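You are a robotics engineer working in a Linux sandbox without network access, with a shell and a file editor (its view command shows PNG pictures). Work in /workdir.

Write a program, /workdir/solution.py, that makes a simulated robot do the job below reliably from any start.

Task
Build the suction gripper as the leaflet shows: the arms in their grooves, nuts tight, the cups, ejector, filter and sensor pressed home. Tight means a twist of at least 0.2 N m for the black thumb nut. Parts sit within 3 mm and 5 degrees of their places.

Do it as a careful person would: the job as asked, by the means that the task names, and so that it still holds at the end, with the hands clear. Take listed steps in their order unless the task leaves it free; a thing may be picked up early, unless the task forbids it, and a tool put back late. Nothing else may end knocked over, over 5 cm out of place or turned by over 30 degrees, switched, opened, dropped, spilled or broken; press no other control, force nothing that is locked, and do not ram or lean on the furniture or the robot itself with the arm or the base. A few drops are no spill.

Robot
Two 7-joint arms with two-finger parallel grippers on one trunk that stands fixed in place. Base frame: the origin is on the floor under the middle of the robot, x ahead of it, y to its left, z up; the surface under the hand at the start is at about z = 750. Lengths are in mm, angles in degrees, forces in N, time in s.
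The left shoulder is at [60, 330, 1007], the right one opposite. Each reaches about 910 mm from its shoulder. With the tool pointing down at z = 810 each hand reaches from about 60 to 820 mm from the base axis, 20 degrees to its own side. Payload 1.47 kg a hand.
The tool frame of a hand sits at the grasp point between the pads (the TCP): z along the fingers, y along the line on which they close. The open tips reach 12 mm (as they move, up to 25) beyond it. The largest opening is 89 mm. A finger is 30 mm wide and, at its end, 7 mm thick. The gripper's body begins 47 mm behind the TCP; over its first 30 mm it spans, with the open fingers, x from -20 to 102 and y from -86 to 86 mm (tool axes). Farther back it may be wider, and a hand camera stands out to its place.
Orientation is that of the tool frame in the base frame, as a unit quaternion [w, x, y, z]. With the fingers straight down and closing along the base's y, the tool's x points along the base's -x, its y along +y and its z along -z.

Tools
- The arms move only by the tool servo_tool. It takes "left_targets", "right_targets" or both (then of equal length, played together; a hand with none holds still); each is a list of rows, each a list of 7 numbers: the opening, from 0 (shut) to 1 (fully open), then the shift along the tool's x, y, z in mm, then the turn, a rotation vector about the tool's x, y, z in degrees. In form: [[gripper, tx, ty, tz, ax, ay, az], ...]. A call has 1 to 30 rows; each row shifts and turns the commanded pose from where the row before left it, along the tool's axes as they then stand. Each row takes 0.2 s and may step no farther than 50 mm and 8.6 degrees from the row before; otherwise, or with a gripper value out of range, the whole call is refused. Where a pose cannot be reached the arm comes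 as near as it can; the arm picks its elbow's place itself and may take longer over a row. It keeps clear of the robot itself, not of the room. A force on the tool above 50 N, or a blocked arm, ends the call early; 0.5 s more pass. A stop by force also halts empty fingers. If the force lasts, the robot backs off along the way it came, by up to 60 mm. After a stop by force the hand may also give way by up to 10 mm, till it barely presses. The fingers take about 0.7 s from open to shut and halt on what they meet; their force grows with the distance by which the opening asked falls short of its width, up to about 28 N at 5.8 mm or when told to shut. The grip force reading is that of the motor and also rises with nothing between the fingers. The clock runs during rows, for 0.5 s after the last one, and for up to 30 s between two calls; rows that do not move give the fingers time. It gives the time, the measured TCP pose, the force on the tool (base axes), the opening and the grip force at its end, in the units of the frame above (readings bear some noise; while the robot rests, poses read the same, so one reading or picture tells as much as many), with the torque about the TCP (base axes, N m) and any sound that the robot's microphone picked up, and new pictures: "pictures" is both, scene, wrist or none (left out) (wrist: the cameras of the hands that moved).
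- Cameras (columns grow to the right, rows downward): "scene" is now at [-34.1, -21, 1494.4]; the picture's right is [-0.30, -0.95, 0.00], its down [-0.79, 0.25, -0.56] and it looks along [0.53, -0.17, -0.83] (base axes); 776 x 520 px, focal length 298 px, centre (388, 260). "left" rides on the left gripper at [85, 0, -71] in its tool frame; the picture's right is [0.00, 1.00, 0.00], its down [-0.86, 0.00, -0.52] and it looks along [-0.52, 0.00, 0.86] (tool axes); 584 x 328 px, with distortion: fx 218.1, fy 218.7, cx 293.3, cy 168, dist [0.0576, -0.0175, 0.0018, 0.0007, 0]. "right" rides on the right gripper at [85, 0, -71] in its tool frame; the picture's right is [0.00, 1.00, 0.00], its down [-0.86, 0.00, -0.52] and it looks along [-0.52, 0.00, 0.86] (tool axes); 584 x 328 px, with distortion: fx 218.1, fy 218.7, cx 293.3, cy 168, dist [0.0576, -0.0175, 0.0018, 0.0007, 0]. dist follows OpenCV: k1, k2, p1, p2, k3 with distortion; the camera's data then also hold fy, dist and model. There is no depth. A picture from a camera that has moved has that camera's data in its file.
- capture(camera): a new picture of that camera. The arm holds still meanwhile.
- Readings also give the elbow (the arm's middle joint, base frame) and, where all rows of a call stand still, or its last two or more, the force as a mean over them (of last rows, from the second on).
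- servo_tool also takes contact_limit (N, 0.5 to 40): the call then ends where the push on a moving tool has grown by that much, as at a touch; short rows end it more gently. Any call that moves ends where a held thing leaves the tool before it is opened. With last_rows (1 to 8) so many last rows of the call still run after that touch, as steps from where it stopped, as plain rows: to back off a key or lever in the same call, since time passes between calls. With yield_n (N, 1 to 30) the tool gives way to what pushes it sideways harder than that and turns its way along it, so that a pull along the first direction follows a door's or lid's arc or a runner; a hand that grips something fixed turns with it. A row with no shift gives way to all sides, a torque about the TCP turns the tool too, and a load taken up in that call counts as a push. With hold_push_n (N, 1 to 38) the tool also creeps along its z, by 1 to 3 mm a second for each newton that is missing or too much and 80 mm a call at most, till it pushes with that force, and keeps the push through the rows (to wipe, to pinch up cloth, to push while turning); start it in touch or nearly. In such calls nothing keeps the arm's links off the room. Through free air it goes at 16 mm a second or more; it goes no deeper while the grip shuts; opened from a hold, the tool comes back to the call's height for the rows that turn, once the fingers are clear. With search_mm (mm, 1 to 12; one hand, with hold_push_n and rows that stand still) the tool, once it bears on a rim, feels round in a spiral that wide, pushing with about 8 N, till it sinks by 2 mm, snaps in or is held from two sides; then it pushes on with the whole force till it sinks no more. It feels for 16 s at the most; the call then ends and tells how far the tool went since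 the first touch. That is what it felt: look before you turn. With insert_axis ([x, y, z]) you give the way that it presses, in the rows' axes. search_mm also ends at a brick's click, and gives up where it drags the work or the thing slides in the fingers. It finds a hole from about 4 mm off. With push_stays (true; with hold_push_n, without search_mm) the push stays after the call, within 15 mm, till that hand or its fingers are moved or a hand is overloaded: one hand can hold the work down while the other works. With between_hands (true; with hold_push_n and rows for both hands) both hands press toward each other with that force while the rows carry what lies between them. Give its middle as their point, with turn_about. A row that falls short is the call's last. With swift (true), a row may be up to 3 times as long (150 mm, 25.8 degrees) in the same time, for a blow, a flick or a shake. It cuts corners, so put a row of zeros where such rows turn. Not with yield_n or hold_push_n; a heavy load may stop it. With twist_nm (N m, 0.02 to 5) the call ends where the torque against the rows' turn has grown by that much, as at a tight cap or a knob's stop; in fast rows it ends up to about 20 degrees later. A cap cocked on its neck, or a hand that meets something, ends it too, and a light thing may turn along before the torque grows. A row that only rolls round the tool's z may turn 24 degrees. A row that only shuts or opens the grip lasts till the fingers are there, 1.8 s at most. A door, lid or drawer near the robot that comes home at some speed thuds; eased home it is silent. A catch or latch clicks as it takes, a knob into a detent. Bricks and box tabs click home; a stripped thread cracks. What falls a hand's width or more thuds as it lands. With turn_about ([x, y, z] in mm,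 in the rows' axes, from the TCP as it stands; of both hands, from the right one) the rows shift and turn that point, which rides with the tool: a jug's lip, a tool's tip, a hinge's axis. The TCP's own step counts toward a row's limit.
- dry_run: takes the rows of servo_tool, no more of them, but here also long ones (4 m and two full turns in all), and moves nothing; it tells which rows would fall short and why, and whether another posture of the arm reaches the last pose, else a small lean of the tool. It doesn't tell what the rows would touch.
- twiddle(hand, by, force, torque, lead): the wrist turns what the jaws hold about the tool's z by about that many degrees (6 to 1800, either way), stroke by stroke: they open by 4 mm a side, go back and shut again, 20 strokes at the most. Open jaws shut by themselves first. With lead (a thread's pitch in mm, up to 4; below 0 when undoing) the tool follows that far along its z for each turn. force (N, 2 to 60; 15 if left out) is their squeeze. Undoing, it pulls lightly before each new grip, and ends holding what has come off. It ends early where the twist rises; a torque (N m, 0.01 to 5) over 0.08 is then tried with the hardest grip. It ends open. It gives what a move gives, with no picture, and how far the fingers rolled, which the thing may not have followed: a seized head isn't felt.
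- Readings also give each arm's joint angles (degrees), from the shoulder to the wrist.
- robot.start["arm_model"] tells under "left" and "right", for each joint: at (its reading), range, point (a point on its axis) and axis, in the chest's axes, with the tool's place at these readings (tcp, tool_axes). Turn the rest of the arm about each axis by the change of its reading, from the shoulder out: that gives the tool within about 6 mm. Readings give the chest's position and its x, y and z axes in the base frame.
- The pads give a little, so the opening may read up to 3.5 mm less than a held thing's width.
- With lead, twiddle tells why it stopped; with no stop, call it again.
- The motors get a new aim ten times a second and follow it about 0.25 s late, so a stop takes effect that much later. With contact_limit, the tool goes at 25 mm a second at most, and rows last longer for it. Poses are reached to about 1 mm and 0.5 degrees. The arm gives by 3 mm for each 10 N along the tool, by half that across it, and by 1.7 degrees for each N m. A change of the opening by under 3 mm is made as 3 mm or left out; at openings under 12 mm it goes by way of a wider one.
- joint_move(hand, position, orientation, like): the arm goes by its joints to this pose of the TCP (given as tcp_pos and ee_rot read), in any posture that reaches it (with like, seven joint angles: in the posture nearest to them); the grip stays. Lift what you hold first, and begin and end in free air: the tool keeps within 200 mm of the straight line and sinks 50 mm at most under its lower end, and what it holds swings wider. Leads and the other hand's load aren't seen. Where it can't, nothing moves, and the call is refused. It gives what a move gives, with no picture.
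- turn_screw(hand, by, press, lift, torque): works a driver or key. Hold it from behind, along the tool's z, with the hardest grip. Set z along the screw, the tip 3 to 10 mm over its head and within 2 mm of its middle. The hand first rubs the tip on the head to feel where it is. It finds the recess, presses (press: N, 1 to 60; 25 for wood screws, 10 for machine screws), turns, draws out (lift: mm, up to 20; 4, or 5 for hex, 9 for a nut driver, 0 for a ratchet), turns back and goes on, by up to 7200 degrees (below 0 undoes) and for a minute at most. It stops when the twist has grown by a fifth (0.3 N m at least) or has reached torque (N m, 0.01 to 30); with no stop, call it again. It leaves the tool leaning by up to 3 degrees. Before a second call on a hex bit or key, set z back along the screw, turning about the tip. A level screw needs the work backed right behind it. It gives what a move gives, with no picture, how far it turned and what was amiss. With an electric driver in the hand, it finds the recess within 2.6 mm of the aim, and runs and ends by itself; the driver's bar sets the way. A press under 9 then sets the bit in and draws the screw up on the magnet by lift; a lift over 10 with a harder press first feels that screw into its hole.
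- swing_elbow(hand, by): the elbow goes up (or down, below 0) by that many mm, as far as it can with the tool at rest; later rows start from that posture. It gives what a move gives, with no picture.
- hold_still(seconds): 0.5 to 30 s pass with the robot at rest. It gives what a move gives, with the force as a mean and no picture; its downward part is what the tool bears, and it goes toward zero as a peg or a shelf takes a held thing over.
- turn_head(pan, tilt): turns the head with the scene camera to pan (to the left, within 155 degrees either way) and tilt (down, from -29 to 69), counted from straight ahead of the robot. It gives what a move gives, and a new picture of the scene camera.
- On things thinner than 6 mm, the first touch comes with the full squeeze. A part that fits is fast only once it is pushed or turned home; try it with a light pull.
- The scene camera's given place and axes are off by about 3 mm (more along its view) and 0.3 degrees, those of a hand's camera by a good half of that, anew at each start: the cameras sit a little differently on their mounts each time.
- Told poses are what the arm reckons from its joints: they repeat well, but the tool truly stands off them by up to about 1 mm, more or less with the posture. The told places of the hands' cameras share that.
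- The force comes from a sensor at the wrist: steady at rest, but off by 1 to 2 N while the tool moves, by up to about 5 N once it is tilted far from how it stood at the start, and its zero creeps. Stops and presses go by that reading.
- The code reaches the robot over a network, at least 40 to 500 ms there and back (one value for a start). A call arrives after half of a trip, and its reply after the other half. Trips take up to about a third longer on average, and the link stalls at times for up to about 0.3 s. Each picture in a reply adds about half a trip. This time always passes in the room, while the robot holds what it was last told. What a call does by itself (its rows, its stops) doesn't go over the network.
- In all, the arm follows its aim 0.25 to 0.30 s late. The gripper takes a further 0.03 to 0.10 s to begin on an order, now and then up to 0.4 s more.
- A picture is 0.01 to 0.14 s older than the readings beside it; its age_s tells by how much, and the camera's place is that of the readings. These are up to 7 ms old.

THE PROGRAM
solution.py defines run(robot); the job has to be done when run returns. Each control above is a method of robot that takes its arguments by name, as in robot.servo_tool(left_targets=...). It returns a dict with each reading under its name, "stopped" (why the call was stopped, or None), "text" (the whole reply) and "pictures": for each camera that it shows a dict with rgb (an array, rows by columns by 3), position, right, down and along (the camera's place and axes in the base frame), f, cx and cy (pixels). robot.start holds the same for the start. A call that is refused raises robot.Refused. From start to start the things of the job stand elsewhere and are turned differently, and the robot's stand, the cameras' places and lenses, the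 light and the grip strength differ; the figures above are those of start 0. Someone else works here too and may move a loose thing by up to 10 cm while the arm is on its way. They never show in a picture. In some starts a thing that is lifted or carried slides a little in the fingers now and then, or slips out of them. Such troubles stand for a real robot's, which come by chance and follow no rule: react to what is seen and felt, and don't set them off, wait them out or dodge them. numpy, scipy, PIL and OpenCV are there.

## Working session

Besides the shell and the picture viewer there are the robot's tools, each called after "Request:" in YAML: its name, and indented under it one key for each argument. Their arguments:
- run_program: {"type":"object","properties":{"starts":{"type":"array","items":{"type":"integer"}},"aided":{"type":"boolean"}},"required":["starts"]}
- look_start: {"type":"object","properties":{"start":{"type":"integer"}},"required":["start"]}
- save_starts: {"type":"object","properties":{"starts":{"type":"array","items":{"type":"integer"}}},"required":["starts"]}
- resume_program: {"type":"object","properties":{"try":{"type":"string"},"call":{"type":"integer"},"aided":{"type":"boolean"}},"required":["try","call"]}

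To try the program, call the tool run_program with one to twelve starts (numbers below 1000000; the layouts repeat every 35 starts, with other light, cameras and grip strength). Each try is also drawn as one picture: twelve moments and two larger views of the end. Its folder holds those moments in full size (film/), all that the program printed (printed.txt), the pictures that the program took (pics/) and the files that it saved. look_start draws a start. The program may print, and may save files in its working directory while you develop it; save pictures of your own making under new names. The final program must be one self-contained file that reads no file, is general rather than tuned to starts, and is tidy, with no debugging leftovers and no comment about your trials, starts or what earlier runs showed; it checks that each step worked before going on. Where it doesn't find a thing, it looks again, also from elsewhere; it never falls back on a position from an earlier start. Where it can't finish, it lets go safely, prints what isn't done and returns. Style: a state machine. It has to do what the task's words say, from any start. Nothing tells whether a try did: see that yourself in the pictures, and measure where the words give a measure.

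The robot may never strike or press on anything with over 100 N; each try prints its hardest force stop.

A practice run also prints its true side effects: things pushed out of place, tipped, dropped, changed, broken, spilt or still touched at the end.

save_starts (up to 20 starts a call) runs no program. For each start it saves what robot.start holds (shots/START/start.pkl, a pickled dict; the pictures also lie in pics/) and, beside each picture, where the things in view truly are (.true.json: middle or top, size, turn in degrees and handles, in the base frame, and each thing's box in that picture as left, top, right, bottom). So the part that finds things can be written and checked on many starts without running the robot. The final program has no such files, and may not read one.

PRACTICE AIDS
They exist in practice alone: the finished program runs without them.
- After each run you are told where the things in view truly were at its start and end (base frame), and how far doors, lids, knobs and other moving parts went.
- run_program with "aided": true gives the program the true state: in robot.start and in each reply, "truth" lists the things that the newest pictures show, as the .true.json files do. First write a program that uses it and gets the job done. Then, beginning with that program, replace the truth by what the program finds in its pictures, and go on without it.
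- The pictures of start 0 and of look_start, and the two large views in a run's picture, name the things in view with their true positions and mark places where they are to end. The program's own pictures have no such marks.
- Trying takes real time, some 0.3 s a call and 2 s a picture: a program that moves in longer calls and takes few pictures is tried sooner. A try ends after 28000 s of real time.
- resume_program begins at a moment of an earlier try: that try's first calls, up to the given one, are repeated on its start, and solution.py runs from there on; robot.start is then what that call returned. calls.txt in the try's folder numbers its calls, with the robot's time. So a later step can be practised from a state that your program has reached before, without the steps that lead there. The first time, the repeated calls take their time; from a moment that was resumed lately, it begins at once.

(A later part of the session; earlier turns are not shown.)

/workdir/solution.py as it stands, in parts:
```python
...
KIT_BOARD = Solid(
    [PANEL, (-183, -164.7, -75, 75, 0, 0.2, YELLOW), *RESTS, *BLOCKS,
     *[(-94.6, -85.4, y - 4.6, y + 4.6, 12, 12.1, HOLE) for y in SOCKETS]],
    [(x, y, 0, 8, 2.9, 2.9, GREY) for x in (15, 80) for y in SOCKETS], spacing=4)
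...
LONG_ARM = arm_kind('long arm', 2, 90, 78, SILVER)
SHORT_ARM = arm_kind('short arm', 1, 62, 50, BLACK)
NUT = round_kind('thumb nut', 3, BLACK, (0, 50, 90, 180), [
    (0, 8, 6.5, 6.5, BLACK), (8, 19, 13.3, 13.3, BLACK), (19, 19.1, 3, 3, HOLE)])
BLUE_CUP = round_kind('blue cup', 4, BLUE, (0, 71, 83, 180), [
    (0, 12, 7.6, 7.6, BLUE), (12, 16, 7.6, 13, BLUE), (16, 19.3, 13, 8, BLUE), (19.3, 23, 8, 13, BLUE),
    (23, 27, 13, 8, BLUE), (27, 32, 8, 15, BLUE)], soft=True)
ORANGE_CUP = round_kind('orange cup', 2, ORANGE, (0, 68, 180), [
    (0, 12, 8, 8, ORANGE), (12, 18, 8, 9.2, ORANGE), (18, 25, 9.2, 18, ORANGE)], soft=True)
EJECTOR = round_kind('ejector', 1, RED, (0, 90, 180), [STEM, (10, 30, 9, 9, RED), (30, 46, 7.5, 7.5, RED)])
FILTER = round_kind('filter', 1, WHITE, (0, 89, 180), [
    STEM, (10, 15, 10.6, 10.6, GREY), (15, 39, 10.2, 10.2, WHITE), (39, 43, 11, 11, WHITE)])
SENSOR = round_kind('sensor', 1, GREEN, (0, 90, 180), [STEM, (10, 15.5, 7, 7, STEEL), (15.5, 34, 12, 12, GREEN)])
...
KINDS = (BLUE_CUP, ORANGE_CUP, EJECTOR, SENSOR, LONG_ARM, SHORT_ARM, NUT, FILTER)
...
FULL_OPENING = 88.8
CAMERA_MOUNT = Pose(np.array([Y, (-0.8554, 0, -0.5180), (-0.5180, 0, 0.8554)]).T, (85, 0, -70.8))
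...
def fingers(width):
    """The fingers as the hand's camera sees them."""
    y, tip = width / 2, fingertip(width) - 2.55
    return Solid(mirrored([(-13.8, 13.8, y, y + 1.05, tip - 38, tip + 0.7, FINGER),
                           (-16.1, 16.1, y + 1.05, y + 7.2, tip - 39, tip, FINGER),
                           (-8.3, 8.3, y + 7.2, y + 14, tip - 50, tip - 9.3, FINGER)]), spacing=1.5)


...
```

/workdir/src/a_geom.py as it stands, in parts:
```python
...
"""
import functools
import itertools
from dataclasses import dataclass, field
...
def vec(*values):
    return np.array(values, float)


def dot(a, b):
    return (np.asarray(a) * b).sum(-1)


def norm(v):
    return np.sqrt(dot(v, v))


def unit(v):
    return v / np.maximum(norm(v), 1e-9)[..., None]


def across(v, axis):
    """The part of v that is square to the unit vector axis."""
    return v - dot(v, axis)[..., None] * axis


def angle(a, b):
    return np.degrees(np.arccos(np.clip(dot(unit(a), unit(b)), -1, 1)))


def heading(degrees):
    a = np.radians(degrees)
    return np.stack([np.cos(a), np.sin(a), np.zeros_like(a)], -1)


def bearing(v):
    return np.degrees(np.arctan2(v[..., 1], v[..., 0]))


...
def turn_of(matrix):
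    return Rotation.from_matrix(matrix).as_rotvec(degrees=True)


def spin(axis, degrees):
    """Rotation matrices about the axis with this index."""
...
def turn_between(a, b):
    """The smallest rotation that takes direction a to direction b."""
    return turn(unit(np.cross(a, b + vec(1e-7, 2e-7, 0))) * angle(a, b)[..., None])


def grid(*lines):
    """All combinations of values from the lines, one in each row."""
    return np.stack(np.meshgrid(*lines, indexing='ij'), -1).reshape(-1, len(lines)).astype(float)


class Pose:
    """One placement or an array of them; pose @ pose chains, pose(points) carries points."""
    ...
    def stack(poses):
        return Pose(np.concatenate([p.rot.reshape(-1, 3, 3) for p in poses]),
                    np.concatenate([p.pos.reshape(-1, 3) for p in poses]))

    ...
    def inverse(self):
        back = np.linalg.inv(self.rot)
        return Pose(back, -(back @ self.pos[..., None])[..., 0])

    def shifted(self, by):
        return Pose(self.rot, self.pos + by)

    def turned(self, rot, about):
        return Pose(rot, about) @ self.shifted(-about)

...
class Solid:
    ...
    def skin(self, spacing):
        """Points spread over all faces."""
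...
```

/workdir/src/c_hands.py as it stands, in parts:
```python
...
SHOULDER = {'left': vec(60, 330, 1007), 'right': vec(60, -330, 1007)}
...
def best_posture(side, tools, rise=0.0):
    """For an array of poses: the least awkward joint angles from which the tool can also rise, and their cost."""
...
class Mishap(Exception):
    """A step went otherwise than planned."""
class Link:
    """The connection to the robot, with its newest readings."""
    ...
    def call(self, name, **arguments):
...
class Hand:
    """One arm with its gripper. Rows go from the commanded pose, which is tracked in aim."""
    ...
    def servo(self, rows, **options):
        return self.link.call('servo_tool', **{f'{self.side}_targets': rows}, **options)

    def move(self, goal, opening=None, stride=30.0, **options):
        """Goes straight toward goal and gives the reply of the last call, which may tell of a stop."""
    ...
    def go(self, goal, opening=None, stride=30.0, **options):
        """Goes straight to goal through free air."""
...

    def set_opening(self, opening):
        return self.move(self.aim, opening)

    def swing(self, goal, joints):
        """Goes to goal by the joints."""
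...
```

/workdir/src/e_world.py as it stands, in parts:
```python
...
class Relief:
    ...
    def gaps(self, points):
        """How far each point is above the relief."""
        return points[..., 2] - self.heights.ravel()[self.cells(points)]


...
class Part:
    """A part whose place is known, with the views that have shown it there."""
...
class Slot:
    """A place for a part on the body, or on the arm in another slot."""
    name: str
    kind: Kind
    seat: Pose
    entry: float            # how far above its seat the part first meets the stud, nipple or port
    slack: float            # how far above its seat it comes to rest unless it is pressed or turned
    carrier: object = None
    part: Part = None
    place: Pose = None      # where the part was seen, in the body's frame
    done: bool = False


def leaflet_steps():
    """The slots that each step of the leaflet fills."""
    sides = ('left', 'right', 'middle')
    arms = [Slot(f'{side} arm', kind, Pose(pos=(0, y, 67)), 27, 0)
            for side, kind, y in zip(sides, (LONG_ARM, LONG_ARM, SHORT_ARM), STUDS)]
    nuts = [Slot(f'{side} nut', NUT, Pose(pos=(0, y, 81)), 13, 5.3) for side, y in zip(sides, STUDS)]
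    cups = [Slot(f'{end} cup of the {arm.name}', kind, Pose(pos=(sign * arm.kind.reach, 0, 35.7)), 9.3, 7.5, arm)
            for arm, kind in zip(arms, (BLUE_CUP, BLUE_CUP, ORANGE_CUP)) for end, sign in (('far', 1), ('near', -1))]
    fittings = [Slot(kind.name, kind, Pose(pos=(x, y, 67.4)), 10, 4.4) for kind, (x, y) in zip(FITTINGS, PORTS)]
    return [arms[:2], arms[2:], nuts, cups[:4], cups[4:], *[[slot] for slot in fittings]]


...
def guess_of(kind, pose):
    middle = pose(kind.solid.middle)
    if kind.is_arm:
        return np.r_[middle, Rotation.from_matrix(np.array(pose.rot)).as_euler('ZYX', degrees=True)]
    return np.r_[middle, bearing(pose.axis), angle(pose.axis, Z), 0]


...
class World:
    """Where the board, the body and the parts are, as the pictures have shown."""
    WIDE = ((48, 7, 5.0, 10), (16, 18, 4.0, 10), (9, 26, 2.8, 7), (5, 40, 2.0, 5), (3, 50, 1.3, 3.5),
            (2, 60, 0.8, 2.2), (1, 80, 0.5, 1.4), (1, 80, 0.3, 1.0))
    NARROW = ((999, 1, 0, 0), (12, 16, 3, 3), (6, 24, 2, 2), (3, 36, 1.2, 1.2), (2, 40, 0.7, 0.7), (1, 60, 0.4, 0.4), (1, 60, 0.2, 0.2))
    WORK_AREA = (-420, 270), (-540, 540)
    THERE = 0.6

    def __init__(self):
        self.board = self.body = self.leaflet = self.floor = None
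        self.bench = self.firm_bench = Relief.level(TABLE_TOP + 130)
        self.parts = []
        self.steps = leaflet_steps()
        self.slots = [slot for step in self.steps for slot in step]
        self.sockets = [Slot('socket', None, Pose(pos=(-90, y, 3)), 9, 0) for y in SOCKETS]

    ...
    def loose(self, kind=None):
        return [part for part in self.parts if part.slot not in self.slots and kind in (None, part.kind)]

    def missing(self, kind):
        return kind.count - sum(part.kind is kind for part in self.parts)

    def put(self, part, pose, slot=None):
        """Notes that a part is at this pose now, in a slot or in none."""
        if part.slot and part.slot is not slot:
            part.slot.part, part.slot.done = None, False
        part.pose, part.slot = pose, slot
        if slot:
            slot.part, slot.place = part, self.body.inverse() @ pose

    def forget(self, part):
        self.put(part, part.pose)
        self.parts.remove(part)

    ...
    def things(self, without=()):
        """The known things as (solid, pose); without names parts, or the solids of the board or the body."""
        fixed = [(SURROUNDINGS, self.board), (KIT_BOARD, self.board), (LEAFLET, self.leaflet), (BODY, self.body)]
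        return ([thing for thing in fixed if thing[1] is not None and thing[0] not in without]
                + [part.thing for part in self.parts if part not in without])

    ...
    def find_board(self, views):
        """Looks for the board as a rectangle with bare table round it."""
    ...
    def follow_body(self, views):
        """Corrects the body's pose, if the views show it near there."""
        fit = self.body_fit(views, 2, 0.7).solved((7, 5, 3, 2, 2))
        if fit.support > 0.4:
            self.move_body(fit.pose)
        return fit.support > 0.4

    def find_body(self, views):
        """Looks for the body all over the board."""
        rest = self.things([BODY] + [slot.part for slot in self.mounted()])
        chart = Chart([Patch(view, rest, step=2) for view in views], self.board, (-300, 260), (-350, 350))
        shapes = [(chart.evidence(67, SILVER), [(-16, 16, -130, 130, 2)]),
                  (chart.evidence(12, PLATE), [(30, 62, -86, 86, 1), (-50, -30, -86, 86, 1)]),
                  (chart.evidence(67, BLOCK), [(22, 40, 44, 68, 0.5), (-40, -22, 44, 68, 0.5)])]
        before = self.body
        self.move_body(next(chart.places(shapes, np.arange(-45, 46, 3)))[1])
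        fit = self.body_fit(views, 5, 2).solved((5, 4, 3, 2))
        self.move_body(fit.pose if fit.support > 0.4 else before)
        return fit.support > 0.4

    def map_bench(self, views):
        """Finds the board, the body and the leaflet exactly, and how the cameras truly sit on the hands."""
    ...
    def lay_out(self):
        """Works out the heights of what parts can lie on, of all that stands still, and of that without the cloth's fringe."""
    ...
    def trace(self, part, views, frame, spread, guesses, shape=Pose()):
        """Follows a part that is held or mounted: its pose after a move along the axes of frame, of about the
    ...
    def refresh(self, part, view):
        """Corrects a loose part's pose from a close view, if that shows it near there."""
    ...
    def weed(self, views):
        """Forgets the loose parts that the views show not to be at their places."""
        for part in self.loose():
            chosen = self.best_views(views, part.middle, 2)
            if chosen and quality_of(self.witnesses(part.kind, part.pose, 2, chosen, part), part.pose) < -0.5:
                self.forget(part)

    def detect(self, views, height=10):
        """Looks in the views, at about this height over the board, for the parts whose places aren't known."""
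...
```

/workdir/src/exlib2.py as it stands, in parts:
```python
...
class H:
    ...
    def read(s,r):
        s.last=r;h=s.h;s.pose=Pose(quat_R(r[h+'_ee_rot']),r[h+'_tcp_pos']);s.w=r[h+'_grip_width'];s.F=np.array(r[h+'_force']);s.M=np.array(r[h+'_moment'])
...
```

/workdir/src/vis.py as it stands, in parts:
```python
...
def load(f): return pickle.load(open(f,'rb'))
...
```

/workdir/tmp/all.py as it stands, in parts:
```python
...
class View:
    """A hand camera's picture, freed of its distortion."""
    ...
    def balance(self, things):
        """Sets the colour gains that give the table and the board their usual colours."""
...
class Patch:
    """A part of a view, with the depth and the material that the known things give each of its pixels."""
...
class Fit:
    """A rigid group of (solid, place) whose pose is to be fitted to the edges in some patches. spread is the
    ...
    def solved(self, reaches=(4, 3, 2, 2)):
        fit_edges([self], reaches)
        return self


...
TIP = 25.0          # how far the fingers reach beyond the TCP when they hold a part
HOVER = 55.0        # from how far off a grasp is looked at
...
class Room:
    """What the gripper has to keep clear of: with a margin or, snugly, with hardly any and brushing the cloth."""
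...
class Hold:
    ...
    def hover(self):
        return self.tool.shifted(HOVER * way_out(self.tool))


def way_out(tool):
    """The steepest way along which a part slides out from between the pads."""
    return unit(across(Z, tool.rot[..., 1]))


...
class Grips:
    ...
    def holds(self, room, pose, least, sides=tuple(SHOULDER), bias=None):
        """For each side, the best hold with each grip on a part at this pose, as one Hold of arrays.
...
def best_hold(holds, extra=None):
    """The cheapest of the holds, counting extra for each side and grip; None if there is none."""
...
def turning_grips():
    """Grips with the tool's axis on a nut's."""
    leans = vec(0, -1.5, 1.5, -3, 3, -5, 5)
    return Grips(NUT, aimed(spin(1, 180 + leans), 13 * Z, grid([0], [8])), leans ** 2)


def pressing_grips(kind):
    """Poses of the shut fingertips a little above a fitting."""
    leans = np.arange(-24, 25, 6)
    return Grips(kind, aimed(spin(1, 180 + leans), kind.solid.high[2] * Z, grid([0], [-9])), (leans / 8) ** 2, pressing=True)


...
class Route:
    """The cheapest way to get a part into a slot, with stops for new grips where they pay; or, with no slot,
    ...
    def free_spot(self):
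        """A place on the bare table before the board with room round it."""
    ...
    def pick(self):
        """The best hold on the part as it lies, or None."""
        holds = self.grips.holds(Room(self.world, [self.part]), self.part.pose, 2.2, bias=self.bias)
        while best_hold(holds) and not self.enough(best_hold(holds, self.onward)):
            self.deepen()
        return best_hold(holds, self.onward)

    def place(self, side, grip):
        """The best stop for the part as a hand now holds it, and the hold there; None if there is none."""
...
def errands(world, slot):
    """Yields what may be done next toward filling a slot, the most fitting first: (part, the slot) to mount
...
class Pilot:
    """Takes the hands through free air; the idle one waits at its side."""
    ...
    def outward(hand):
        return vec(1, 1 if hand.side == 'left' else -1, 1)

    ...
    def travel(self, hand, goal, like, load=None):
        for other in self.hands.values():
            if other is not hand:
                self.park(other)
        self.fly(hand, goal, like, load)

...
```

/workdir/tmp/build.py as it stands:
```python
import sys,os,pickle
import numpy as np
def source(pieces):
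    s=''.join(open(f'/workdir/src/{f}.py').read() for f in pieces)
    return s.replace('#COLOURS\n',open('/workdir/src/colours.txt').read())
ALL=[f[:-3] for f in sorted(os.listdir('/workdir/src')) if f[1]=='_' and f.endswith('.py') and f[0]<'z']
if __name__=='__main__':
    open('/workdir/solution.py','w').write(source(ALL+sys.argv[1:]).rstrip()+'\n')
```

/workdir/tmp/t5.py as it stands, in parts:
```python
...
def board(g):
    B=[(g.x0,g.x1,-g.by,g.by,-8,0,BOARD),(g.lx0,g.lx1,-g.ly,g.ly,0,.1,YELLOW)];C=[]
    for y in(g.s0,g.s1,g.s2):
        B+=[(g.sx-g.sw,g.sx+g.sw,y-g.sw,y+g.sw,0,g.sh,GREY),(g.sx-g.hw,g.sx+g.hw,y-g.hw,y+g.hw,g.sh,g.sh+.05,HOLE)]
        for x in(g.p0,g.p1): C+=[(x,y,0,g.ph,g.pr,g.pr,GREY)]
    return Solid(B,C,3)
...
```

```bash
cd /workdir && (MINC=36 nohup python tmp/plan.py 'range(0,18)' > tmp/p1.txt 2>&1 &  MINC=36 nohup python tmp/plan.py 'range(18,35)' > tmp/p2.txt 2>&1 &) ; sleep 2
cat > src/g_job.py <<'E'

# ---------------------------------------------------------------- the job

class Job:
    """The state machine. Each state is a method that gives the next state."""
    FIRST_STATION = vec(490, 170, 1100), vec(580, 190, 750)
    STATIONS = np.array([((-290, 150, 290), (-220, 170, 0)), ((-90, 390, 280), (-50, 340, 0)),
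                         ((120, 300, 290), (50, 250, 0)), ((90, 50, 300), (20, 50, 0))], float)
    MOST_TOURS, MOST_TRIES, MOST_MISHAPS = 10, 16, 40
    TWIST, PUSH = 0.3, 32

    def __init__(self, robot):
        self.link, self.world = Link(robot), World()
        self.hands = {side: Hand(self.link, side) for side in SHOULDER}
        self.pilot = Pilot(self.world, self.hands)
        self.random = np.random.default_rng(0)
        self.count = collections.Counter()
        self.hand = self.hands['left']
        self.slot = self.route = self.hold = self.stop = None
        self.part = self.held = None        # the part in work and, while it is held, its pose in the tool's frame
        self.hint = None                    # where a part has gone missing
        self.failed = []                    # (side, tool pose) of holds that haven't worked

    def run(self):
        state = self.survey
        while state:
            try:
                state = state()
            except Mishap as mishap:
                print(f'{mishap}.')
                state = self.recover if self.may_try('mishaps', self.MOST_MISHAPS) else self.finish

    def may_try(self, what, most):
        self.count[what] += 1
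        return self.count[what] <= most

    # ------------------------------------------------------------ looking

    def look(self):
        picture = self.link.call('capture', camera=self.hand.side)['pictures'][self.hand.side]
        view = View(self.hand, picture)
        if self.held:
            self.part.pose = view.tool @ self.held
        if self.world.board:
            view.balance(self.world.things())
        return view

    def look_from(self, eye, target):
        """A list of the view from eye toward target; it is empty if the hand in work can't get there."""
        along = unit(target - eye)
        right, rolls = unit(across(Y, along)), np.arange(0, 360, 15)
        tools = Pose(np.stack([right, np.cross(along, right), along], -1) @ spin(2, rolls), eye) @ CAMERA_MOUNT.inverse()
        joints, costs = best_posture(self.hand.side, tools)
        clear = (Room(self.world, []).gaps(tools, FULL_OPENING, False, 20) > 20) & (angle(tools.axis, -Z) < 62)
        costs = np.where(clear, costs + 2 * np.sin(np.radians(rolls)) ** 2, np.inf)
        if not np.isfinite(costs.min()):
            return []
        if self.hand.opening < FULL_OPENING:
            self.pilot.travel(self.hand, tools[costs.argmin()], joints[costs.argmin()])
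            self.hand.set_opening(FULL_OPENING)
        else:
            self.pilot.travel(self.hand, tools[costs.argmin()], joints[costs.argmin()])
        return [self.look()]

    def look_around(self, point, distance, bearings):
        """Views of a point from several sides, by the hand on its side."""
        self.hand = self.hands['left' if point[1] > 0 else 'right']
        back = bearing(SHOULDER[self.hand.side] - point)
        return [view for turned_by in bearings
                for view in self.look_from(point + distance * (Z + 0.4 * heading(back + turned_by)), point)]

    def tour(self):
        """Views of the whole bench by both hands; each tour stands a little elsewhere than the one before."""
        views, stray = [], 40 * min(self.count['tours'] - 1, 1.5)
        for self.hand in sorted(self.hands.values(), key=lambda hand: hand is not self.hand):
            def visit(station, frame):
                eye, target = frame(station * self.pilot.outward(self.hand))
                shift = stray * self.random.normal(size=3) * (1, 1, 0.3)
                views.extend(self.look_from(eye + shift, target + across(shift, Z) * self.random.uniform(-1, 1.5)))

            visit(np.array(self.FIRST_STATION), Pose())
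            if self.world.board or self.world.find_board(views):
                for station in self.STATIONS:
                    visit(station, self.world.board)
        return views

    def see_held(self, view):
        """Corrects where the part sits in the fingers."""
        kind, tool = self.part.kind, view.tool
        squash = min(1.0, (view.width + 1) / (2 * kind.solid.high[1])) if kind.is_cup else 1.0
        shape = tool @ Pose(np.diag([1, squash, 1])) @ tool.inverse()
        askew = (90 - angle(self.held.axis, Y)) * kind.is_arm
        guesses = grid((0, -4, 4), [0], (0, -4, 4, 9), {0, askew, askew / 2}.union(), (0, -8, 8, -20, 20), [0])
        spread = vec(1.5, 0.3, 1.5, 1 + abs(askew) / 3, 3, 1)
        pose, quality = self.world.trace(self.part, [view], tool @ Pose(pos=(TIP - 6) * Z), spread, guesses, shape)
        if quality > World.THERE:
            self.part.pose, self.held = pose, tool.inverse() @ pose

    def see_slot(self, slot, view):
        """Corrects where the body, or the board, and the slot's arm are."""
        if slot in self.world.sockets:
            self.world.follow_board([view])
        elif not self.world.follow_body([view]):
            self.world.body_lost = True
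            raise Mishap('the body is not where it was')
        if slot.carrier:
            self.world.follow_arm(slot.carrier, [view])

    # ------------------------------------------------------------ moving

    def bias(self, side, tools):
        """The added cost of holds like those that have failed, and of those far from where the hand is."""
        def likeness_to(pose, shift, twist):
            turned_by = np.degrees(np.arccos(np.clip((np.einsum('nij,ij->n', tools.rot, pose.rot) - 1) / 2, -1, 1)))
            return np.exp(-(norm(tools.pos - pose.pos) / shift) ** 2 - (turned_by / twist) ** 2)

        cost = sum(6 * likeness_to(pose, 12, 25) for failed_side, pose in self.failed if failed_side == side)
        return cost + (2.5 - 2.5 * likeness_to(self.hand.pose, 400, 30) if side == self.hand.side else 3)

    def come_over(self, hold):
        self.hold, self.hand = hold, self.hands[hold.side]
        self.pilot.travel(self.hand, hold.hover, hold.joints)
        self.hand.set_opening(hold.opening)

    def reach_down(self, hold):
        """Takes the open hand from over a hold down to it."""
        hand, out = self.hand, way_out(hold.tool)
        hand.go(hold.hover, hold.opening)
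        for off, stride in (10, 5), (0, 1.5):
            if hand.move(hold.tool.shifted(off * out), stride=stride, contact_limit=4)['stopped']:
                left = dot(hand.pose.pos - hold.tool.pos, out)
                if left > 2.5:
                    raise Mishap(f'the fingers met something {left:.0f} mm short of the {self.part.kind.name}')
                hand.move(hand.aim.shifted(out))
                break

    def lower(self, by, force):
        """Lowers the hand gently; tells whether it met something."""
        return bool(self.hand.move(self.hand.aim.shifted(-by * Z), stride=1.5, contact_limit=force)['stopped'])

    def withdraw(self, opening=None):
        """Takes the hand up and away from what it has worked on."""
        hand = self.hand
        if opening is not None:
            hand.set_opening(opening)
        for by, stride in (15, 3), (HOVER - 15, 5):
            if hand.move(hand.aim.shifted(by * way_out(hand.aim)), stride=stride, contact_limit=10)['stopped']:
                raise Mishap(f'the {hand.side} hand was held back')

    def check_held(self):
        if self.hand.width < 6:
            raise Mishap(f'the {self.part.kind.name} is not in the fingers')

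    def height_over(self, seat):
        self.check_held()
        return (self.hand.pose @ self.held).pos[2] - seat.pos[2]

    def line_up(self, seat, height):
        """Moves the part from where it was just seen to stand square over a seat; tells how far off it was."""
        pose = self.part.pose
        if self.part.kind.is_arm:
            rot = seat.rot @ spin(2, 180 * (dot(seat.rot[:, 0], pose.rot[:, 0]) < 0)) @ pose.rot.T
        else:
            rot = turn_between(pose.axis, seat.axis)
        shift = seat.pos + height * Z - pose.pos
        if self.hand.move(self.hand.aim.turned(rot, pose.pos).shifted(shift), stride=5, contact_limit=5)['stopped']:
            self.check_held()
            raise Mishap(f'the {self.part.kind.name} met something over its place')
        return norm(across(shift, Z)) + norm(turn_of(rot)) / 4

    def feel_in(self, force, width):
        """Feels round with the held part till it sinks."""
        hand = self.hand
        hand.servo([[0] * 7] * 3, hold_push_n=force, search_mm=width, insert_axis=(hand.pose.rot.T @ -Z).tolist())
        hand.aim = hand.pose

    def press(self, travel):
        """Pushes down harder by steps, yielding sideways, then eases off; tells whether something snapped home."""
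        hand, snapped = self.hand, False
        start, zero = hand.pose.pos, hand.force
        while not snapped and (hand.force - zero)[2] < self.PUSH and start[2] - hand.pose.pos[2] < travel:
            force = hand.force - zero
            step = hand.compliance @ (force - (max(force[2], 0) + 5) * Z) - Z - across(hand.pose.pos - start, Z) / 2
            reply = hand.move(hand.aim.shifted(step), stride=0.8)
            snapped = 'snap' in reply['text']
            if reply['stopped']:
                break
        for _ in range(3):
            if norm(hand.force - zero) > 2:
                snapped |= 'snap' in hand.move(hand.aim.shifted(hand.compliance @ (hand.force - zero)), stride=2)['text']
        return snapped

    def let_go(self, pose, slot=None):
        self.held = None
        self.world.put(self.part, pose, slot)
        self.part.views = []
        self.withdraw(self.hold.opening)

    # ------------------------------------------------------------ states

    def survey(self):
        """Finds the board, the body and the parts."""
        if not self.may_try('tours', self.MOST_TOURS):
            return self.finish
        views = self.tour()
        if not views or not self.world.map_bench(views):
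            self.world.board = None
            return self.survey
        self.world.detect(views)
        return self.choose

    def search(self):
        """Looks for what has gone missing: first near where it was, then all over."""
        world, hint, self.hint = self.world, self.hint, None
        if hint is not None:
            views = self.look_around(vec(*hint[:2], world.board.pos[2]), 260, (-70, 70))
        elif self.may_try('tours', self.MOST_TOURS):
            views = self.tour()
        else:
            return self.finish
        if views:
            world.body_lost = not (world.follow_body(views) or hint is None and world.find_body(views)) and world.body_lost
            world.weed(views)
            for height in 10, 45, 80:
                world.detect(views, height)
        self.count['searches'] += hint is None
        return self.choose

    def choose(self):
        """Picks the next thing to do for the first slot that isn't done."""
        world = self.world
        self.slot = slot = next((slot for slot in world.slots if not slot.done), None)
        if not slot:
            return self.inspect
        if slot.part:
            return self.fasten if self.may_try(slot, self.MOST_TRIES) else self.finish
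        unseen = any(map(world.missing, KINDS)) and self.count['searches'] < 1
        if unseen or world.body_lost or not world.loose(slot.kind):
            return self.search
        if not self.may_try(slot, self.MOST_TRIES):
            return self.finish
        for self.part, goal in errands(world, slot):
            self.route = Route(world, self.part, goal, self.bias)
            self.hold = self.route.pick()
            if self.hold:
                self.count['approaches'] = 0
                return self.approach
        print(f'There is no way to take the {slot.kind.name} where it lies.')
        for part in world.loose(slot.kind):
            world.forget(part)
        return self.search

    def approach(self):
        """Goes over the part and looks at it from close by."""
        self.come_over(self.hold)
        view = self.look()
        if not self.world.refresh(self.part, view):
            print(f'The {self.part.kind.name} is not where it was.')
            return self.miss_part(self.part.middle)
        hold = self.hold = self.route.pick()
        if not hold or not self.may_try('approaches', 4):
            return self.choose
        near = norm(hold.hover.pos - view.tool.pos) < 25 and norm(turn_of(view.tool.rot.T @ hold.tool.rot)) < 25
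        return self.grasp if near and hold.side == self.hand.side else self.approach

    def miss_part(self, hint):
        self.world.forget(self.part)
        self.held, self.hint, self.count['searches'] = None, hint, 0
        return self.search

    def grasp(self):
        """Takes the part and lifts it."""
        hand, hold = self.hand, self.hold
        self.reach_down(hold)
        hand.set_opening(0)
        self.held = Pose(pos=(hand.pose.inverse() @ hold.tool).pos * (1, 0, 1)) @ hold.grip.inverse()
        self.check_held()
        self.world.put(self.part, self.part.pose)
        self.withdraw()
        self.check_held()
        return self.carry

    def carry(self):
        """Looks how the part sits in the fingers, and takes it over its next stop."""
        self.check_held()
        self.see_held(self.look())
        found = self.route.place(self.hand.side, self.held.inverse())
        if not found:
            return self.lay_down
        self.stop, self.hold = found
        clear = 27 + (self.stop.slot.entry if self.stop.slot else 0)
        self.pilot.travel(self.hand, self.hold.tool.shifted(clear * Z), self.hold.joints, self.part)
        self.check_held()
        return self.mount if self.stop.slot else self.set_down

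    def set_down(self):
        """Leaves the part at a free spot."""
        self.see_held(self.look())
        self.line_up(self.stop.pose, 6)
        self.lower(6.5, 3)
        self.check_held()
        self.let_go(self.stop.rest)
        return self.choose

    def lay_down(self):
        """Leaves the part at a free spot just as it is held."""
        hand, spot = self.hand, self.route.free_spot()
        lowest = (hand.pose @ self.held)(self.part.kind.solid.skin(5))[:, 2].min()
        goal = hand.pose.shifted(across(spot - self.part.middle, Z) + (spot[2] + 60 - lowest) * Z)
        self.pilot.travel(hand, goal, hand.joints, self.part)
        self.lower(75, 3)
        self.let_go(hand.pose @ self.held)
        return self.miss_part(spot)

    def mount(self):
        """Lines the part up over its slot and puts it in."""
        slot, kind = self.stop.slot, self.part.kind
        for number, height in enumerate((12, 4, 4, 4, 4)):
            view = self.look()
            self.see_slot(slot, view)
            self.see_held(view)
            if self.line_up(self.world.seat(slot), slot.entry + height) < 1 and number > 1:
                break
        seat = self.world.seat(slot)
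        self.lower(self.height_over(seat) - slot.slack + 1.5, 6 if kind.is_arm else 3)
        if not kind.is_cup and self.height_over(seat) > (slot.entry + slot.slack) / 2:
            self.feel_in(*((10, 5) if kind.is_arm else (8, 4)))
            if self.height_over(seat) > (slot.entry + slot.slack) / 2:
                raise Mishap(f'the {kind.name} did not go in')
        snapped = slot in self.world.slots and not kind.is_arm and kind is not NUT and self.press(slot.slack + 6)
        self.let_go(seat.shifted((not snapped) * slot.slack * Z), slot)
        slot.fast = snapped or kind.is_arm
        return self.verify if slot is self.slot else self.choose

    def verify(self):
        """Looks at the part in its slot."""
        slot, world = self.slot, self.world
        views = [self.look()]
        self.see_slot(slot, views[0])
        if not world.follow_part(slot, views):
            print(f'The {slot.name} is not in its place.')
            return self.miss_part(world.seat(slot).pos)
        shift, tilt = world.misfit(slot)
        slot.done = slot.fast and norm(shift) < 2.5 and tilt < 4
        if slot.done:
            print(f'The {slot.name} is in place.')
            self.failed = []
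        elif norm(across(shift, Z)) > 3 or tilt > 12 or slot.kind.is_arm or slot.kind.is_cup:
            world.put(slot.part, slot.part.pose)
        return self.choose

    def fasten(self):
        """Turns a nut tight, or presses a fitting home with the fingertips."""
        slot, self.part = self.slot, self.slot.part
        grips = turning_grips() if slot.kind is NUT else pressing_grips(slot.kind)
        for _ in range(2):
            upright = self.world.seat(slot).shifted(self.world.misfit(slot)[0][2] * Z)
            hold = best_hold(grips.holds(Room(self.world, [self.part]), upright, 1, bias=self.bias))
            if not hold:
                raise Mishap(f'the {slot.name} is out of reach')
            self.come_over(hold)
            self.see_slot(slot, self.look())
        self.reach_down(hold)
        if slot.kind is NUT:
            slot.fast = self.tighten()
        else:
            self.lower(14, 3)
            slot.fast = self.press(slot.slack + 4) or slot.fast
        self.withdraw()
        return self.verify

    def tighten(self):
        hand = self.hand
        for _ in range(4):
            reply = self.link.call('twiddle', hand=hand.side, by=1800, lead=1, torque=self.TWIST)
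            hand.aim, hand.opening = hand.pose, hand.width
            if reply['stopped']:
                return 'torque' in reply['stopped']
        return False

    def inspect(self):
        """Looks over the whole gripper once more."""
        return self.finish

    def recover(self):
        """Gets the hand clear after a mishap."""
        hand = self.hand
        if self.hold:
            self.failed.append((self.hold.side, self.hold.tool))
        hand.aim = hand.pose
        if self.held and hand.width < 6:
            hand.set_opening(self.hold.opening)
            self.withdraw()
            return self.miss_part(hand.pose.pos)
        if self.held and self.may_try(self.slot, self.MOST_TRIES):
            self.withdraw()
            return self.lay_down if self.world.body_lost else self.carry
        if self.held:
            return self.finish
        self.withdraw()
        return self.choose if self.world.leaflet else self.survey

    def finish(self):
        """Lets go of what is still held, takes the hands clear and tells what isn't done."""
        for step in [self.lay_down] * bool(self.held) + [functools.partial(self.pilot.park, hand) for hand in self.hands.values()]:
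            try:
                step()
            except Mishap as mishap:
                print(f'{mishap}.')
        undone = [slot.name for slot in self.world.slots if not slot.done]
        print('Not done: ' + ', '.join(undone) + '.' if undone else 'The gripper is built.')


def run(robot):
    Job(robot).run()
E
python - <<'E'
s=open('/workdir/src/g_job.py').read()
s=s.replace("""        if self.hand.opening < FULL_OPENING:
            self.pilot.travel(self.hand, tools[costs.argmin()], joints[costs.argmin()])
            self.hand.set_opening(FULL_OPENING)
        else:
            self.pilot.travel(self.hand, tools[costs.argmin()], joints[costs.argmin()])
""","""        self.pilot.travel(self.hand, tools[costs.argmin()], joints[costs.argmin()])
        self.hand.set_opening(FULL_OPENING)
""").replace("{0, askew, askew / 2}.union()","np.unique([0, askew, askew / 2])")
open('/workdir/src/g_job.py','w').write(s)
s=open('/workdir/src/c_hands.py').read()
s=s.replace("""    def set_opening(self, opening):
        return self.move(self.aim, opening)
""","""    def set_opening(self, opening):
        if opening != self.opening:
            self.move(self.aim, opening)
""")
open('/workdir/src/c_hands.py','w').write(s)
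s=open('/workdir/src/a_geom.py').read()
s=s.replace("import functools\n","import collections\nimport functools\n")
open('/workdir/src/a_geom.py','w').write(s)
s=open('/workdir/src/e_world.py').read()
s=s.replace("""    done: bool = False
""","""    fast: bool = False      # whether the part has been felt or heard to be home
    done: bool = False
""").replace("part.slot.part, part.slot.done = None, False","part.slot.part, part.slot.fast, part.slot.done = None, False, False")
s=s.replace("""        self.parts = []
        self.steps = leaflet_steps()
        self.slots = [slot for step in self.steps for slot in step]
""","""        self.body_lost = False
        self.parts, self.slots = [], leaflet_slots()
""").replace('''def leaflet_steps():
    """The slots that each step of the leaflet fills."""''','''def leaflet_slots():
    """The slots in the order in which the leaflet fills them."""''').replace("    return [arms[:2], arms[2:], nuts, cups[:4], cups[4:], *[[slot] for slot in fittings]]","    return arms + nuts + cups + fittings")
s=s.replace('''    def find_body(self, views):''','''    def follow_board(self, views):
        patches = [Patch(view, self.things([KIT_BOARD]), step=2) for view in views]
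        self.board = Fit([(KIT_BOARD, Pose())], self.board, (1.2, 1.2, 0.3, 0.02, 0.02, 0.05), patches).solved().pose

    def follow_arm(self, slot, views):
        """Corrects how a mounted arm lies in its groove."""
        patches = [Patch(view, self.things([slot.part]), step=2) for view in views]
        fit = Fit([(slot.kind.solid, Pose())], slot.part.pose, (0.4, 0.4, 0.2, 0.2, 0.15, 1), patches).solved()
        if fit.support > 0.4:
            self.put(slot.part, fit.pose, slot)

    def follow_part(self, slot, views):
        """Corrects the pose of the part in a slot, if the views show it there."""
        part, seat = slot.part, self.seat(slot)
        self.put(part, seat, slot)
        heights = np.unique([0, slot.slack, slot.entry / 2, slot.entry])
        if slot.kind.is_arm:
            guesses, spread = grid([0], [0], np.r_[heights, 5], [0], (0, -5, 5), (0, -5, 5)), vec(0.6, 0.6, 1, 1, 1, 2)
        else:
            guesses, spread = grid([0], [0], heights, (0, -10, 10), (0, -10, 10), [0]), vec(0.5, 0.5, 3, 3, 3, 0.01)
        pose, quality = self.trace(part, views, seat, spread, guesses)
        self.put(part, pose, slot)
        return quality > self.THERE

    def misfit(self, slot):
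        """How far the part in a slot is shifted and turned from its seat."""
        off = self.seat(slot).inverse() @ slot.part.pose
        return off.pos, norm(turn_of(off.rot)) if slot.kind.is_arm else angle(off.axis, Z)

    def find_body(self, views):''')
open('/workdir/src/e_world.py','w').write(s)
E
cat > src/z_debug.py <<'E'

# ======== debugging wrapper (not part of the final program)
import os,pickle,time,builtins,traceback
np.set_printoptions(precision=1,suppress=True,linewidth=200)
OPT=eval(open('/workdir/tmp/opt.txt').read())
_log=open('log.txt','w');_looks=open('looks.pkl','wb');_t0=time.time();JOB=None;NCALL=[0];NLOOK=[0];TRUTH=[None]
def log(*a): builtins.print(*a,file=_log,flush=True)
def print(*a): log('PRINT',*a);builtins.print(*a) if 'in place' not in a[0] else 0
KIND_OF={'long silver arm':LONG_ARM,'short black arm':SHORT_ARM,'black thumb nut':NUT,'blue bellows cup':BLUE_CUP,'orange flat cup':ORANGE_CUP,'red ejector':EJECTOR,'white filter':FILTER,'green vacuum sensor':SENSOR}
_call=Link.call
def _logged(self,name,**k):
    NCALL[0]+=1;t=self.reply['time_s']
    if name=='twiddle' and OPT.get('notwiddle'): NCALL[0]-=1;return dict(stopped='torque')
    r=_call(self,name,**k)
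    if name=='capture': TRUTH[0]=r.get('truth');_logged.pic=r['pictures'][k['camera']];return r
    side=k.get('hand') or ('left' if 'left_targets' in k else 'right');rows=k.get(side+'_targets')
    txt=[l for l in r['text'].split('\n') if not any(l.startswith(p) for p in('left','right','time_s','chest','head','truth','stopped:'))]
    txt=' | '.join(txt).replace('the force on the tool changed by as much as was asked; the commanded pose now lies on the row\'s line, as far along as the tool got','TOUCH').replace('; the commanded pose is now the measured one','')[:200]
    log('  #%d'%NCALL[0],name[:5],side[0],'' if rows is None else 'n%d d%s'%(len(rows),JOB.hands[side].aim.rot@np.sum(rows,0)[1:4]),'T%.1f'%(r['time_s']-t),'p',np.array(r[side+'_tcp_pos']),'F',np.array(r[side+'_force']),'w',r[side+'_grip_width'],txt)
    return r
Link.call=_logged
def _p(p): return None if p is None else (np.array(p.rot),np.array(p.pos))
def _state(j):
    w=j.world;sl=w.slots+w.sockets
    return dict(board=_p(w.board),body=_p(w.body),leaflet=_p(w.leaflet),parts=[(KINDS.index(p.kind),_p(p.pose),sl.index(p.slot) if p.slot else None) for p in w.parts],
      flags=[(s.fast,s.done) for s in sl],part=w.parts.index(j.part) if j.part in w.parts else None,held=_p(j.held),side=j.hand.side,width=j.hand.width,cams={s:(_p(h.camera),h.tint) for s,h in j.hands.items()},
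      slot=sl.index(j.slot) if j.slot else None,stop=sl.index(j.stop.slot) if j.stop and j.stop.slot else None,state=j.now,call=NCALL[0],truth=TRUTH[0])
_look=Job.look
def _look2(self):
    v=_look(self);d=_state(self);pic=dict(_logged.pic);pic['rgb']=cv2.imencode('.png',np.ascontiguousarray(pic['rgb']))[1];d['picture']=pic
    pickle.dump(d,_looks);_looks.flush();log('  #%d look %d'%(NCALL[0],NLOOK[0]));NLOOK[0]+=1;return v
Job.look=_look2
def vs_truth(part,pose=None):
    pose=pose or part.pose;m=pose(part.kind.solid.middle);T=[t for t in TRUTH[0] or [] if KIND_OF.get(t['name']) is part.kind and 'centre' in t]
    s='est %s tilt %.1f yaw %.1f'%(m,angle(pose.axis,Z),guess_of(part.kind,pose)[3])
    if T: t=min(T,key=lambda t:norm(m-t['centre']));s+=' | true err %s tilt %s yaw %s'%(m-t['centre'],t['tilt'],t['yaw'])
    return s
def _wrap(cls,name,after):
    f=getattr(cls,name)
    def g(self,*a,**k):
        t=time.process_time();r=f(self,*a,**k);s=after(self,r,*a,**k)
        if s: log('     ',name,s,'(%.1fs)'%(time.process_time()-t))
        return r
    setattr(cls,name,g)
def _hold(h): return 'none' if not h else '%s c%.1f lean %.0f alpha %.0f roll %.0f open %.0f at %s'%(h.side,h.cost,angle(h.tool.axis,-Z),angle(h.grip.axis,-Z),90-angle(h.tool.rot[:,1],Z),h.opening,h.tool.pos)
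_wrap(World,'trace',lambda w,r,part,*a,**k:'%s q%.1f %s'%(part.kind.name,r[1],vs_truth(part,r[0])))
_wrap(World,'refresh',lambda w,r,part,v:'%s %s %s'%(part.kind.name,r,vs_truth(part)))
_wrap(World,'follow_body',lambda w,r,v:'%s %s yaw %.2f'%(r,w.body.pos,bearing(w.body.rot[:,0])))
_wrap(World,'follow_arm',lambda w,r,s,v:'%s %.1f'%(s.place.pos-s.seat.pos,bearing(s.place.rot[:,0])))
_wrap(World,'detect',lambda w,r,*a:'missing %s'%[(k.name,w.missing(k)) for k in KINDS if w.missing(k)])
_wrap(World,'misfit',lambda w,r,s:'%s %s %.1f'%(s.name,*r) if JOB.now!='fasten' else '')
_wrap(Route,'pick',lambda s,r:'%s %s -> %s stages %d: %s'%(s.part.kind.name,s.part.middle,s.slot and s.slot.name,s.stages,_hold(r)))
_wrap(Route,'place',lambda s,r,*a:'none' if not r else '%s tilt %.0f %s'%(r[0].slot and r[0].slot.name,angle(r[0].pose.axis,Z),_hold(r[1])))
_wrap(Job,'line_up',lambda s,r,*a:'off %.2f'%r)
def _named(name):
    f=getattr(Job,name)
    def g(self):
        self.now=name;log('%s  t=%.0f real=%.0f cpu=%.0f call=%d'%(name.upper(),self.link.reply['time_s'],time.time()-_t0,time.process_time(),NCALL[0]))
        if name=='choose': pickle.dump(_state(self),open('state_%d.pkl'%NCALL[0],'wb'))
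        if name=='choose' and OPT.get('until') and self.world.slots[OPT['until']-1].done: return self.finish
        r=f(self)
        if name=='verify' and OPT.get('notwiddle') and self.slot.kind is NUT and self.slot.fast: self.slot.done=True
        return r
    setattr(Job,name,g)
for _n in 'survey search choose approach grasp carry set_down lay_down mount verify fasten inspect recover finish'.split(): _named(_n)
def _restore(j,d):
    w=j.world;sl=w.slots+w.sockets;w.board,w.body,w.leaflet=[Pose(*d[k]) for k in('board','body','leaflet')];w.lay_out()
    for k,p,s in d['parts']: w.parts.append(Part(KINDS[k],Pose(*p)));w.put(w.parts[-1],Pose(*p),None if s is None else sl[s])
    for s,f in zip(sl,d['flags']): s.fast,s.done=f
    for s,h in j.hands.items(): h.camera,h.tint=Pose(*d['cams'][s][0]),d['cams'][s][1]
    j.hand=j.hands[d['side']];j.count['tours']=1
def run(robot):
    global JOB
    JOB=Job(robot);JOB.now='start'
    if OPT.get('resume'):
        _restore(JOB,pickle.load(open(OPT['resume'],'rb')));Job.survey=Job.choose
        for h in JOB.hands.values(): h.opening=h.width
    try: JOB.run()
    except Exception: log(traceback.format_exc());builtins.print(traceback.format_exc()[-600:])
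    log('END t=%.0f real=%.0f cpu=%.0f'%(JOB.link.reply['time_s'],time.time()-_t0,time.process_time()))
E
echo "dict(notwiddle=True)" > tmp/opt.txt; python tmp/build.py z_debug; python -c "import ast;ast.parse(open('solution.py').read())"; sleep 420; cat tmp/p1.txt tmp/p2.txt | sed 's/  */ /g' | grep -v "^layout.*zzz" | cut -c1-330
```

```text
blue cup 1394; orange cup 1135; ejector 1424; sensor 1374; long arm 1298; short arm 1275; thumb nut 1253; filter 1501; [494, 696, 20] 4.048448324203491
layout 0 [ 640. -170.]
 left arm |ASIDE blue cup [742 -78 774] t0 r lean15 a 15 op52 c 9.0 -> rest0 15 |ASIDE blue cup [ 752 -263 774] t0 r lean15 a 15 op52 c 8.5 -> rest0 15 | [655 150 788] t0 l lean15 a 15 op42 c 6.5 -> slot 15 9s
layout 1 [ 640. -120.]
 left arm |ASIDE blue cup [ 769 -157 774] t0 r lean30 a 30 op52 c 9.0 -> rest0 30 | [717 237 780] t0 l lean 0 a 0 op42 c 3.7 -> slot 0 10s
 near cup of the middle arm |(none [ 577. -505. 762.]) |(none [ 577. -505. 762.]) |NO PICK 1s
layout 2 [ 640. -170.]
layout 3 [640. -20.]
 left arm |ASIDE blue cup [750 79 774] t0 l lean15 a 15 op52 c 7.5 -> rest0 15 |ASIDE ejector [543 -32 767] t90 r lean60 a 30 op29 c22.9 -> sock 30 | [655 300 788] t0 l lean 0 a 0 op42 c 2.6 -> slot 0 9s
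layout 4 [ 640. -120.]
 left arm |ASIDE blue cup [750 -77 774] t0 r lean30 a 30 op52 c 9.5 -> rest0 30 |ASIDE ejector [ 607 -288 767] t90 r lean60 a 30 op25 c28.5 -> sock 30 | [655 200 788] t0 l lean 0 a 0 op31 c 5.3 -> slot 0 9s
layout 5 [640. -70.]
 left arm |ASIDE ejector [536 43 767] t90 l lean45 a 45 op40 c24.9 -> sock 45 |ASIDE blue cup [753 18 774] t0 l lean15 a 15 op52 c 7.5 -> rest0 15 | [642 274 788] t0 l lean 0 a 0 op42 c 2.7 -> slot 0 13s
 far cup of the right arm | [ 823 -357 766] t180 r lean45 a135 op52 c39.7 -> rest95 40 | [390 20 763] t83 r lean53 a 30 op52 c17.7 -> slot 30 10s
layout 6 [ 690. -170.]
 left arm |ASIDE blue cup [ 839 -136 766] t0 r lean30 a 30 op52 c 9.8 -> rest0 30 |ASIDE blue cup [ 796 -233 774] t0 r lean15 a 15 op52 c 8.5 -> rest0 15 |ASIDE ejector [ 642 -333 767] t90 r lean45 a 45 op40 c21.8 -> sock 45 | [728 154 788] t0 l lean15 a 15 op42 c 6.4 -> slot 15 9s
layout 7 [640. -70.]
 left arm |ASIDE blue cup [757 35 774] t0 l lean15 a 15 op52 c 7.4 -> rest0 15 |ASIDE sensor [ 529 -117 770] t90 r lean31 a 60 op46 c28.2 -> sock 60 | [669 299 780] t0 l lean 0 a 0 op27 c 9.7 -> slot 0 10s
 ejector | [ 590 -277 767] t90 r lean 6 a 90 op29 c38.0 -> rest90 0 | [400 0 759] t90 r lean60 a 30 op40 c19.1 -> slot 30 |F l6 9s
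layout 8 [ 640. -120.]
 left arm |ASIDE blue cup [ 792 -222 766] t0 r lean15 a 15 op52 c 9.0 -> rest0 15 | [655 200 788] t0 l lean 0 a 0 op42 c 2.8 -> slot 0 5s
 far cup of the left arm | [ 816 -130 771] t156 r lean27 a150 op41 c43.4 -> rest95 55 | [400 0 763] t83 r lean53 a 30 op52 c17.1 -> slot 30 10s
blue cup 1394; orange cup 1135; ejector 1424; sensor 1374; long arm 1298; short arm 1275; thumb nut 1253; filter 1501; [494, 696, 20] 4.022189378738403
layout 18 [ 640. -120.]
 left arm |ASIDE blue cup [ 791 -193 766] t0 r lean15 a 15 op52 c 9.0 -> rest0 15 |ASIDE blue cup [ 546 -236 774] t0 r lean 0 a 0 op52 c 7.1 -> rest0 0 |ASIDE ejector [ 747 -267 767] t90 r lean 0 a 90 op40 c12.1 -> rest90 0 | [653 237 788] t0 l lean 0 a 0 op42 c 2.9 -> slot 0 17s
layout 19 [640. 30.]
 left arm |ASIDE blue cup [817 -74 771] t155 r lean33 a150 op52 c24.2 -> rest95 55 | [632 395 788] t0 l lean 0 a 0 op31 c 5.2 -> slot 0 13s
 ejector | [ 655 -152 767] t90 r lean30 a120 op40 c36.6 -> rest90 30 | [400 0 759] t90 l lean60 a 30 op40 c19.0 -> slot 30 |F l0 9s
layout 20 [ 690. -120.]
 left arm |ASIDE ejector [ 595 -186 767] t90 r lean45 a 45 op40 c21.1 -> sock 45 |ASIDE blue cup [ 807 -229 774] t0 r lean30 a 30 op52 c 9.2 -> rest0 30 | [769 248 780] t0 l lean15 a 15 op31 c 8.8 -> slot 15 9s
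layout 21 [640. -70.]
 left arm |ASIDE blue cup [ 795 -173 766] t0 r lean30 a 30 op52 c 9.4 -> rest0 30 |ASIDE ejector [ 587 -242 767] t90 r lean45 a 45 op40 c23.0 -> sock 45 | [616 279 788] t0 l lean 0 a 0 op42 c 2.7 -> slot 0 13s
 far cup of the right arm | [ 827 -372 766] t180 r lean45 a135 op52 c39.7 -> rest95 40 | [400 0 763] t83 r lean53 a 30 op52 c17.6 -> slot 30 10s
layout 22 [ 640. -170.]
 left arm |ASIDE ejector [ 548 -177 767] t90 l lean 6 a 90 op29 c17.8 -> rest90 6 | [655 150 788] t0 l lean15 a 15 op42 c 6.5 -> slot 15 13s
layout 23 [640. -70.]
 left arm |ASIDE ejector [552 -33 767] t90 l lean13 a 90 op29 c23.2 -> rest90 13 |ASIDE blue cup [ 792 -116 764] t85 r lean40 a 45 op37 c26.0 -> rest0 45 | [639 289 780] t0 l lean 0 a 0 op42 c 2.8 -> slot 0 14s
 near cup of the right arm | [ 826 -415 766] t180 r lean45 a135 op52 c36.4 -> rest95 40 | [400 0 763] t83 r lean53 a 30 op52 c16.4 -> slot 30 9s
layout 24 [ 640. -120.]
 left arm |ASIDE blue cup [739 -20 774] t0 l lean15 a 15 op52 c 8.1 -> rest0 15 |ASIDE ejector [ 739 -270 767] t90 r lean 0 a 90 op40 c14.6 -> rest90 0 | [686 233 780] t0 l lean 0 a 0 op42 c 2.7 -> slot 0 10s
layout 25 [640. -20.]
 left arm |ASIDE blue cup [762 -96 774] t0 l lean30 a 30 op52 c 9.0 -> rest0 30 | [633 319 789] t25 l lean26 a 0 op31 c 8.6 -> slot 0 6s
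 ejector |(none [ 855. -252. 759.]) |(none [ 855. -252. 759.]) |NO PICK |F l6 1s
```

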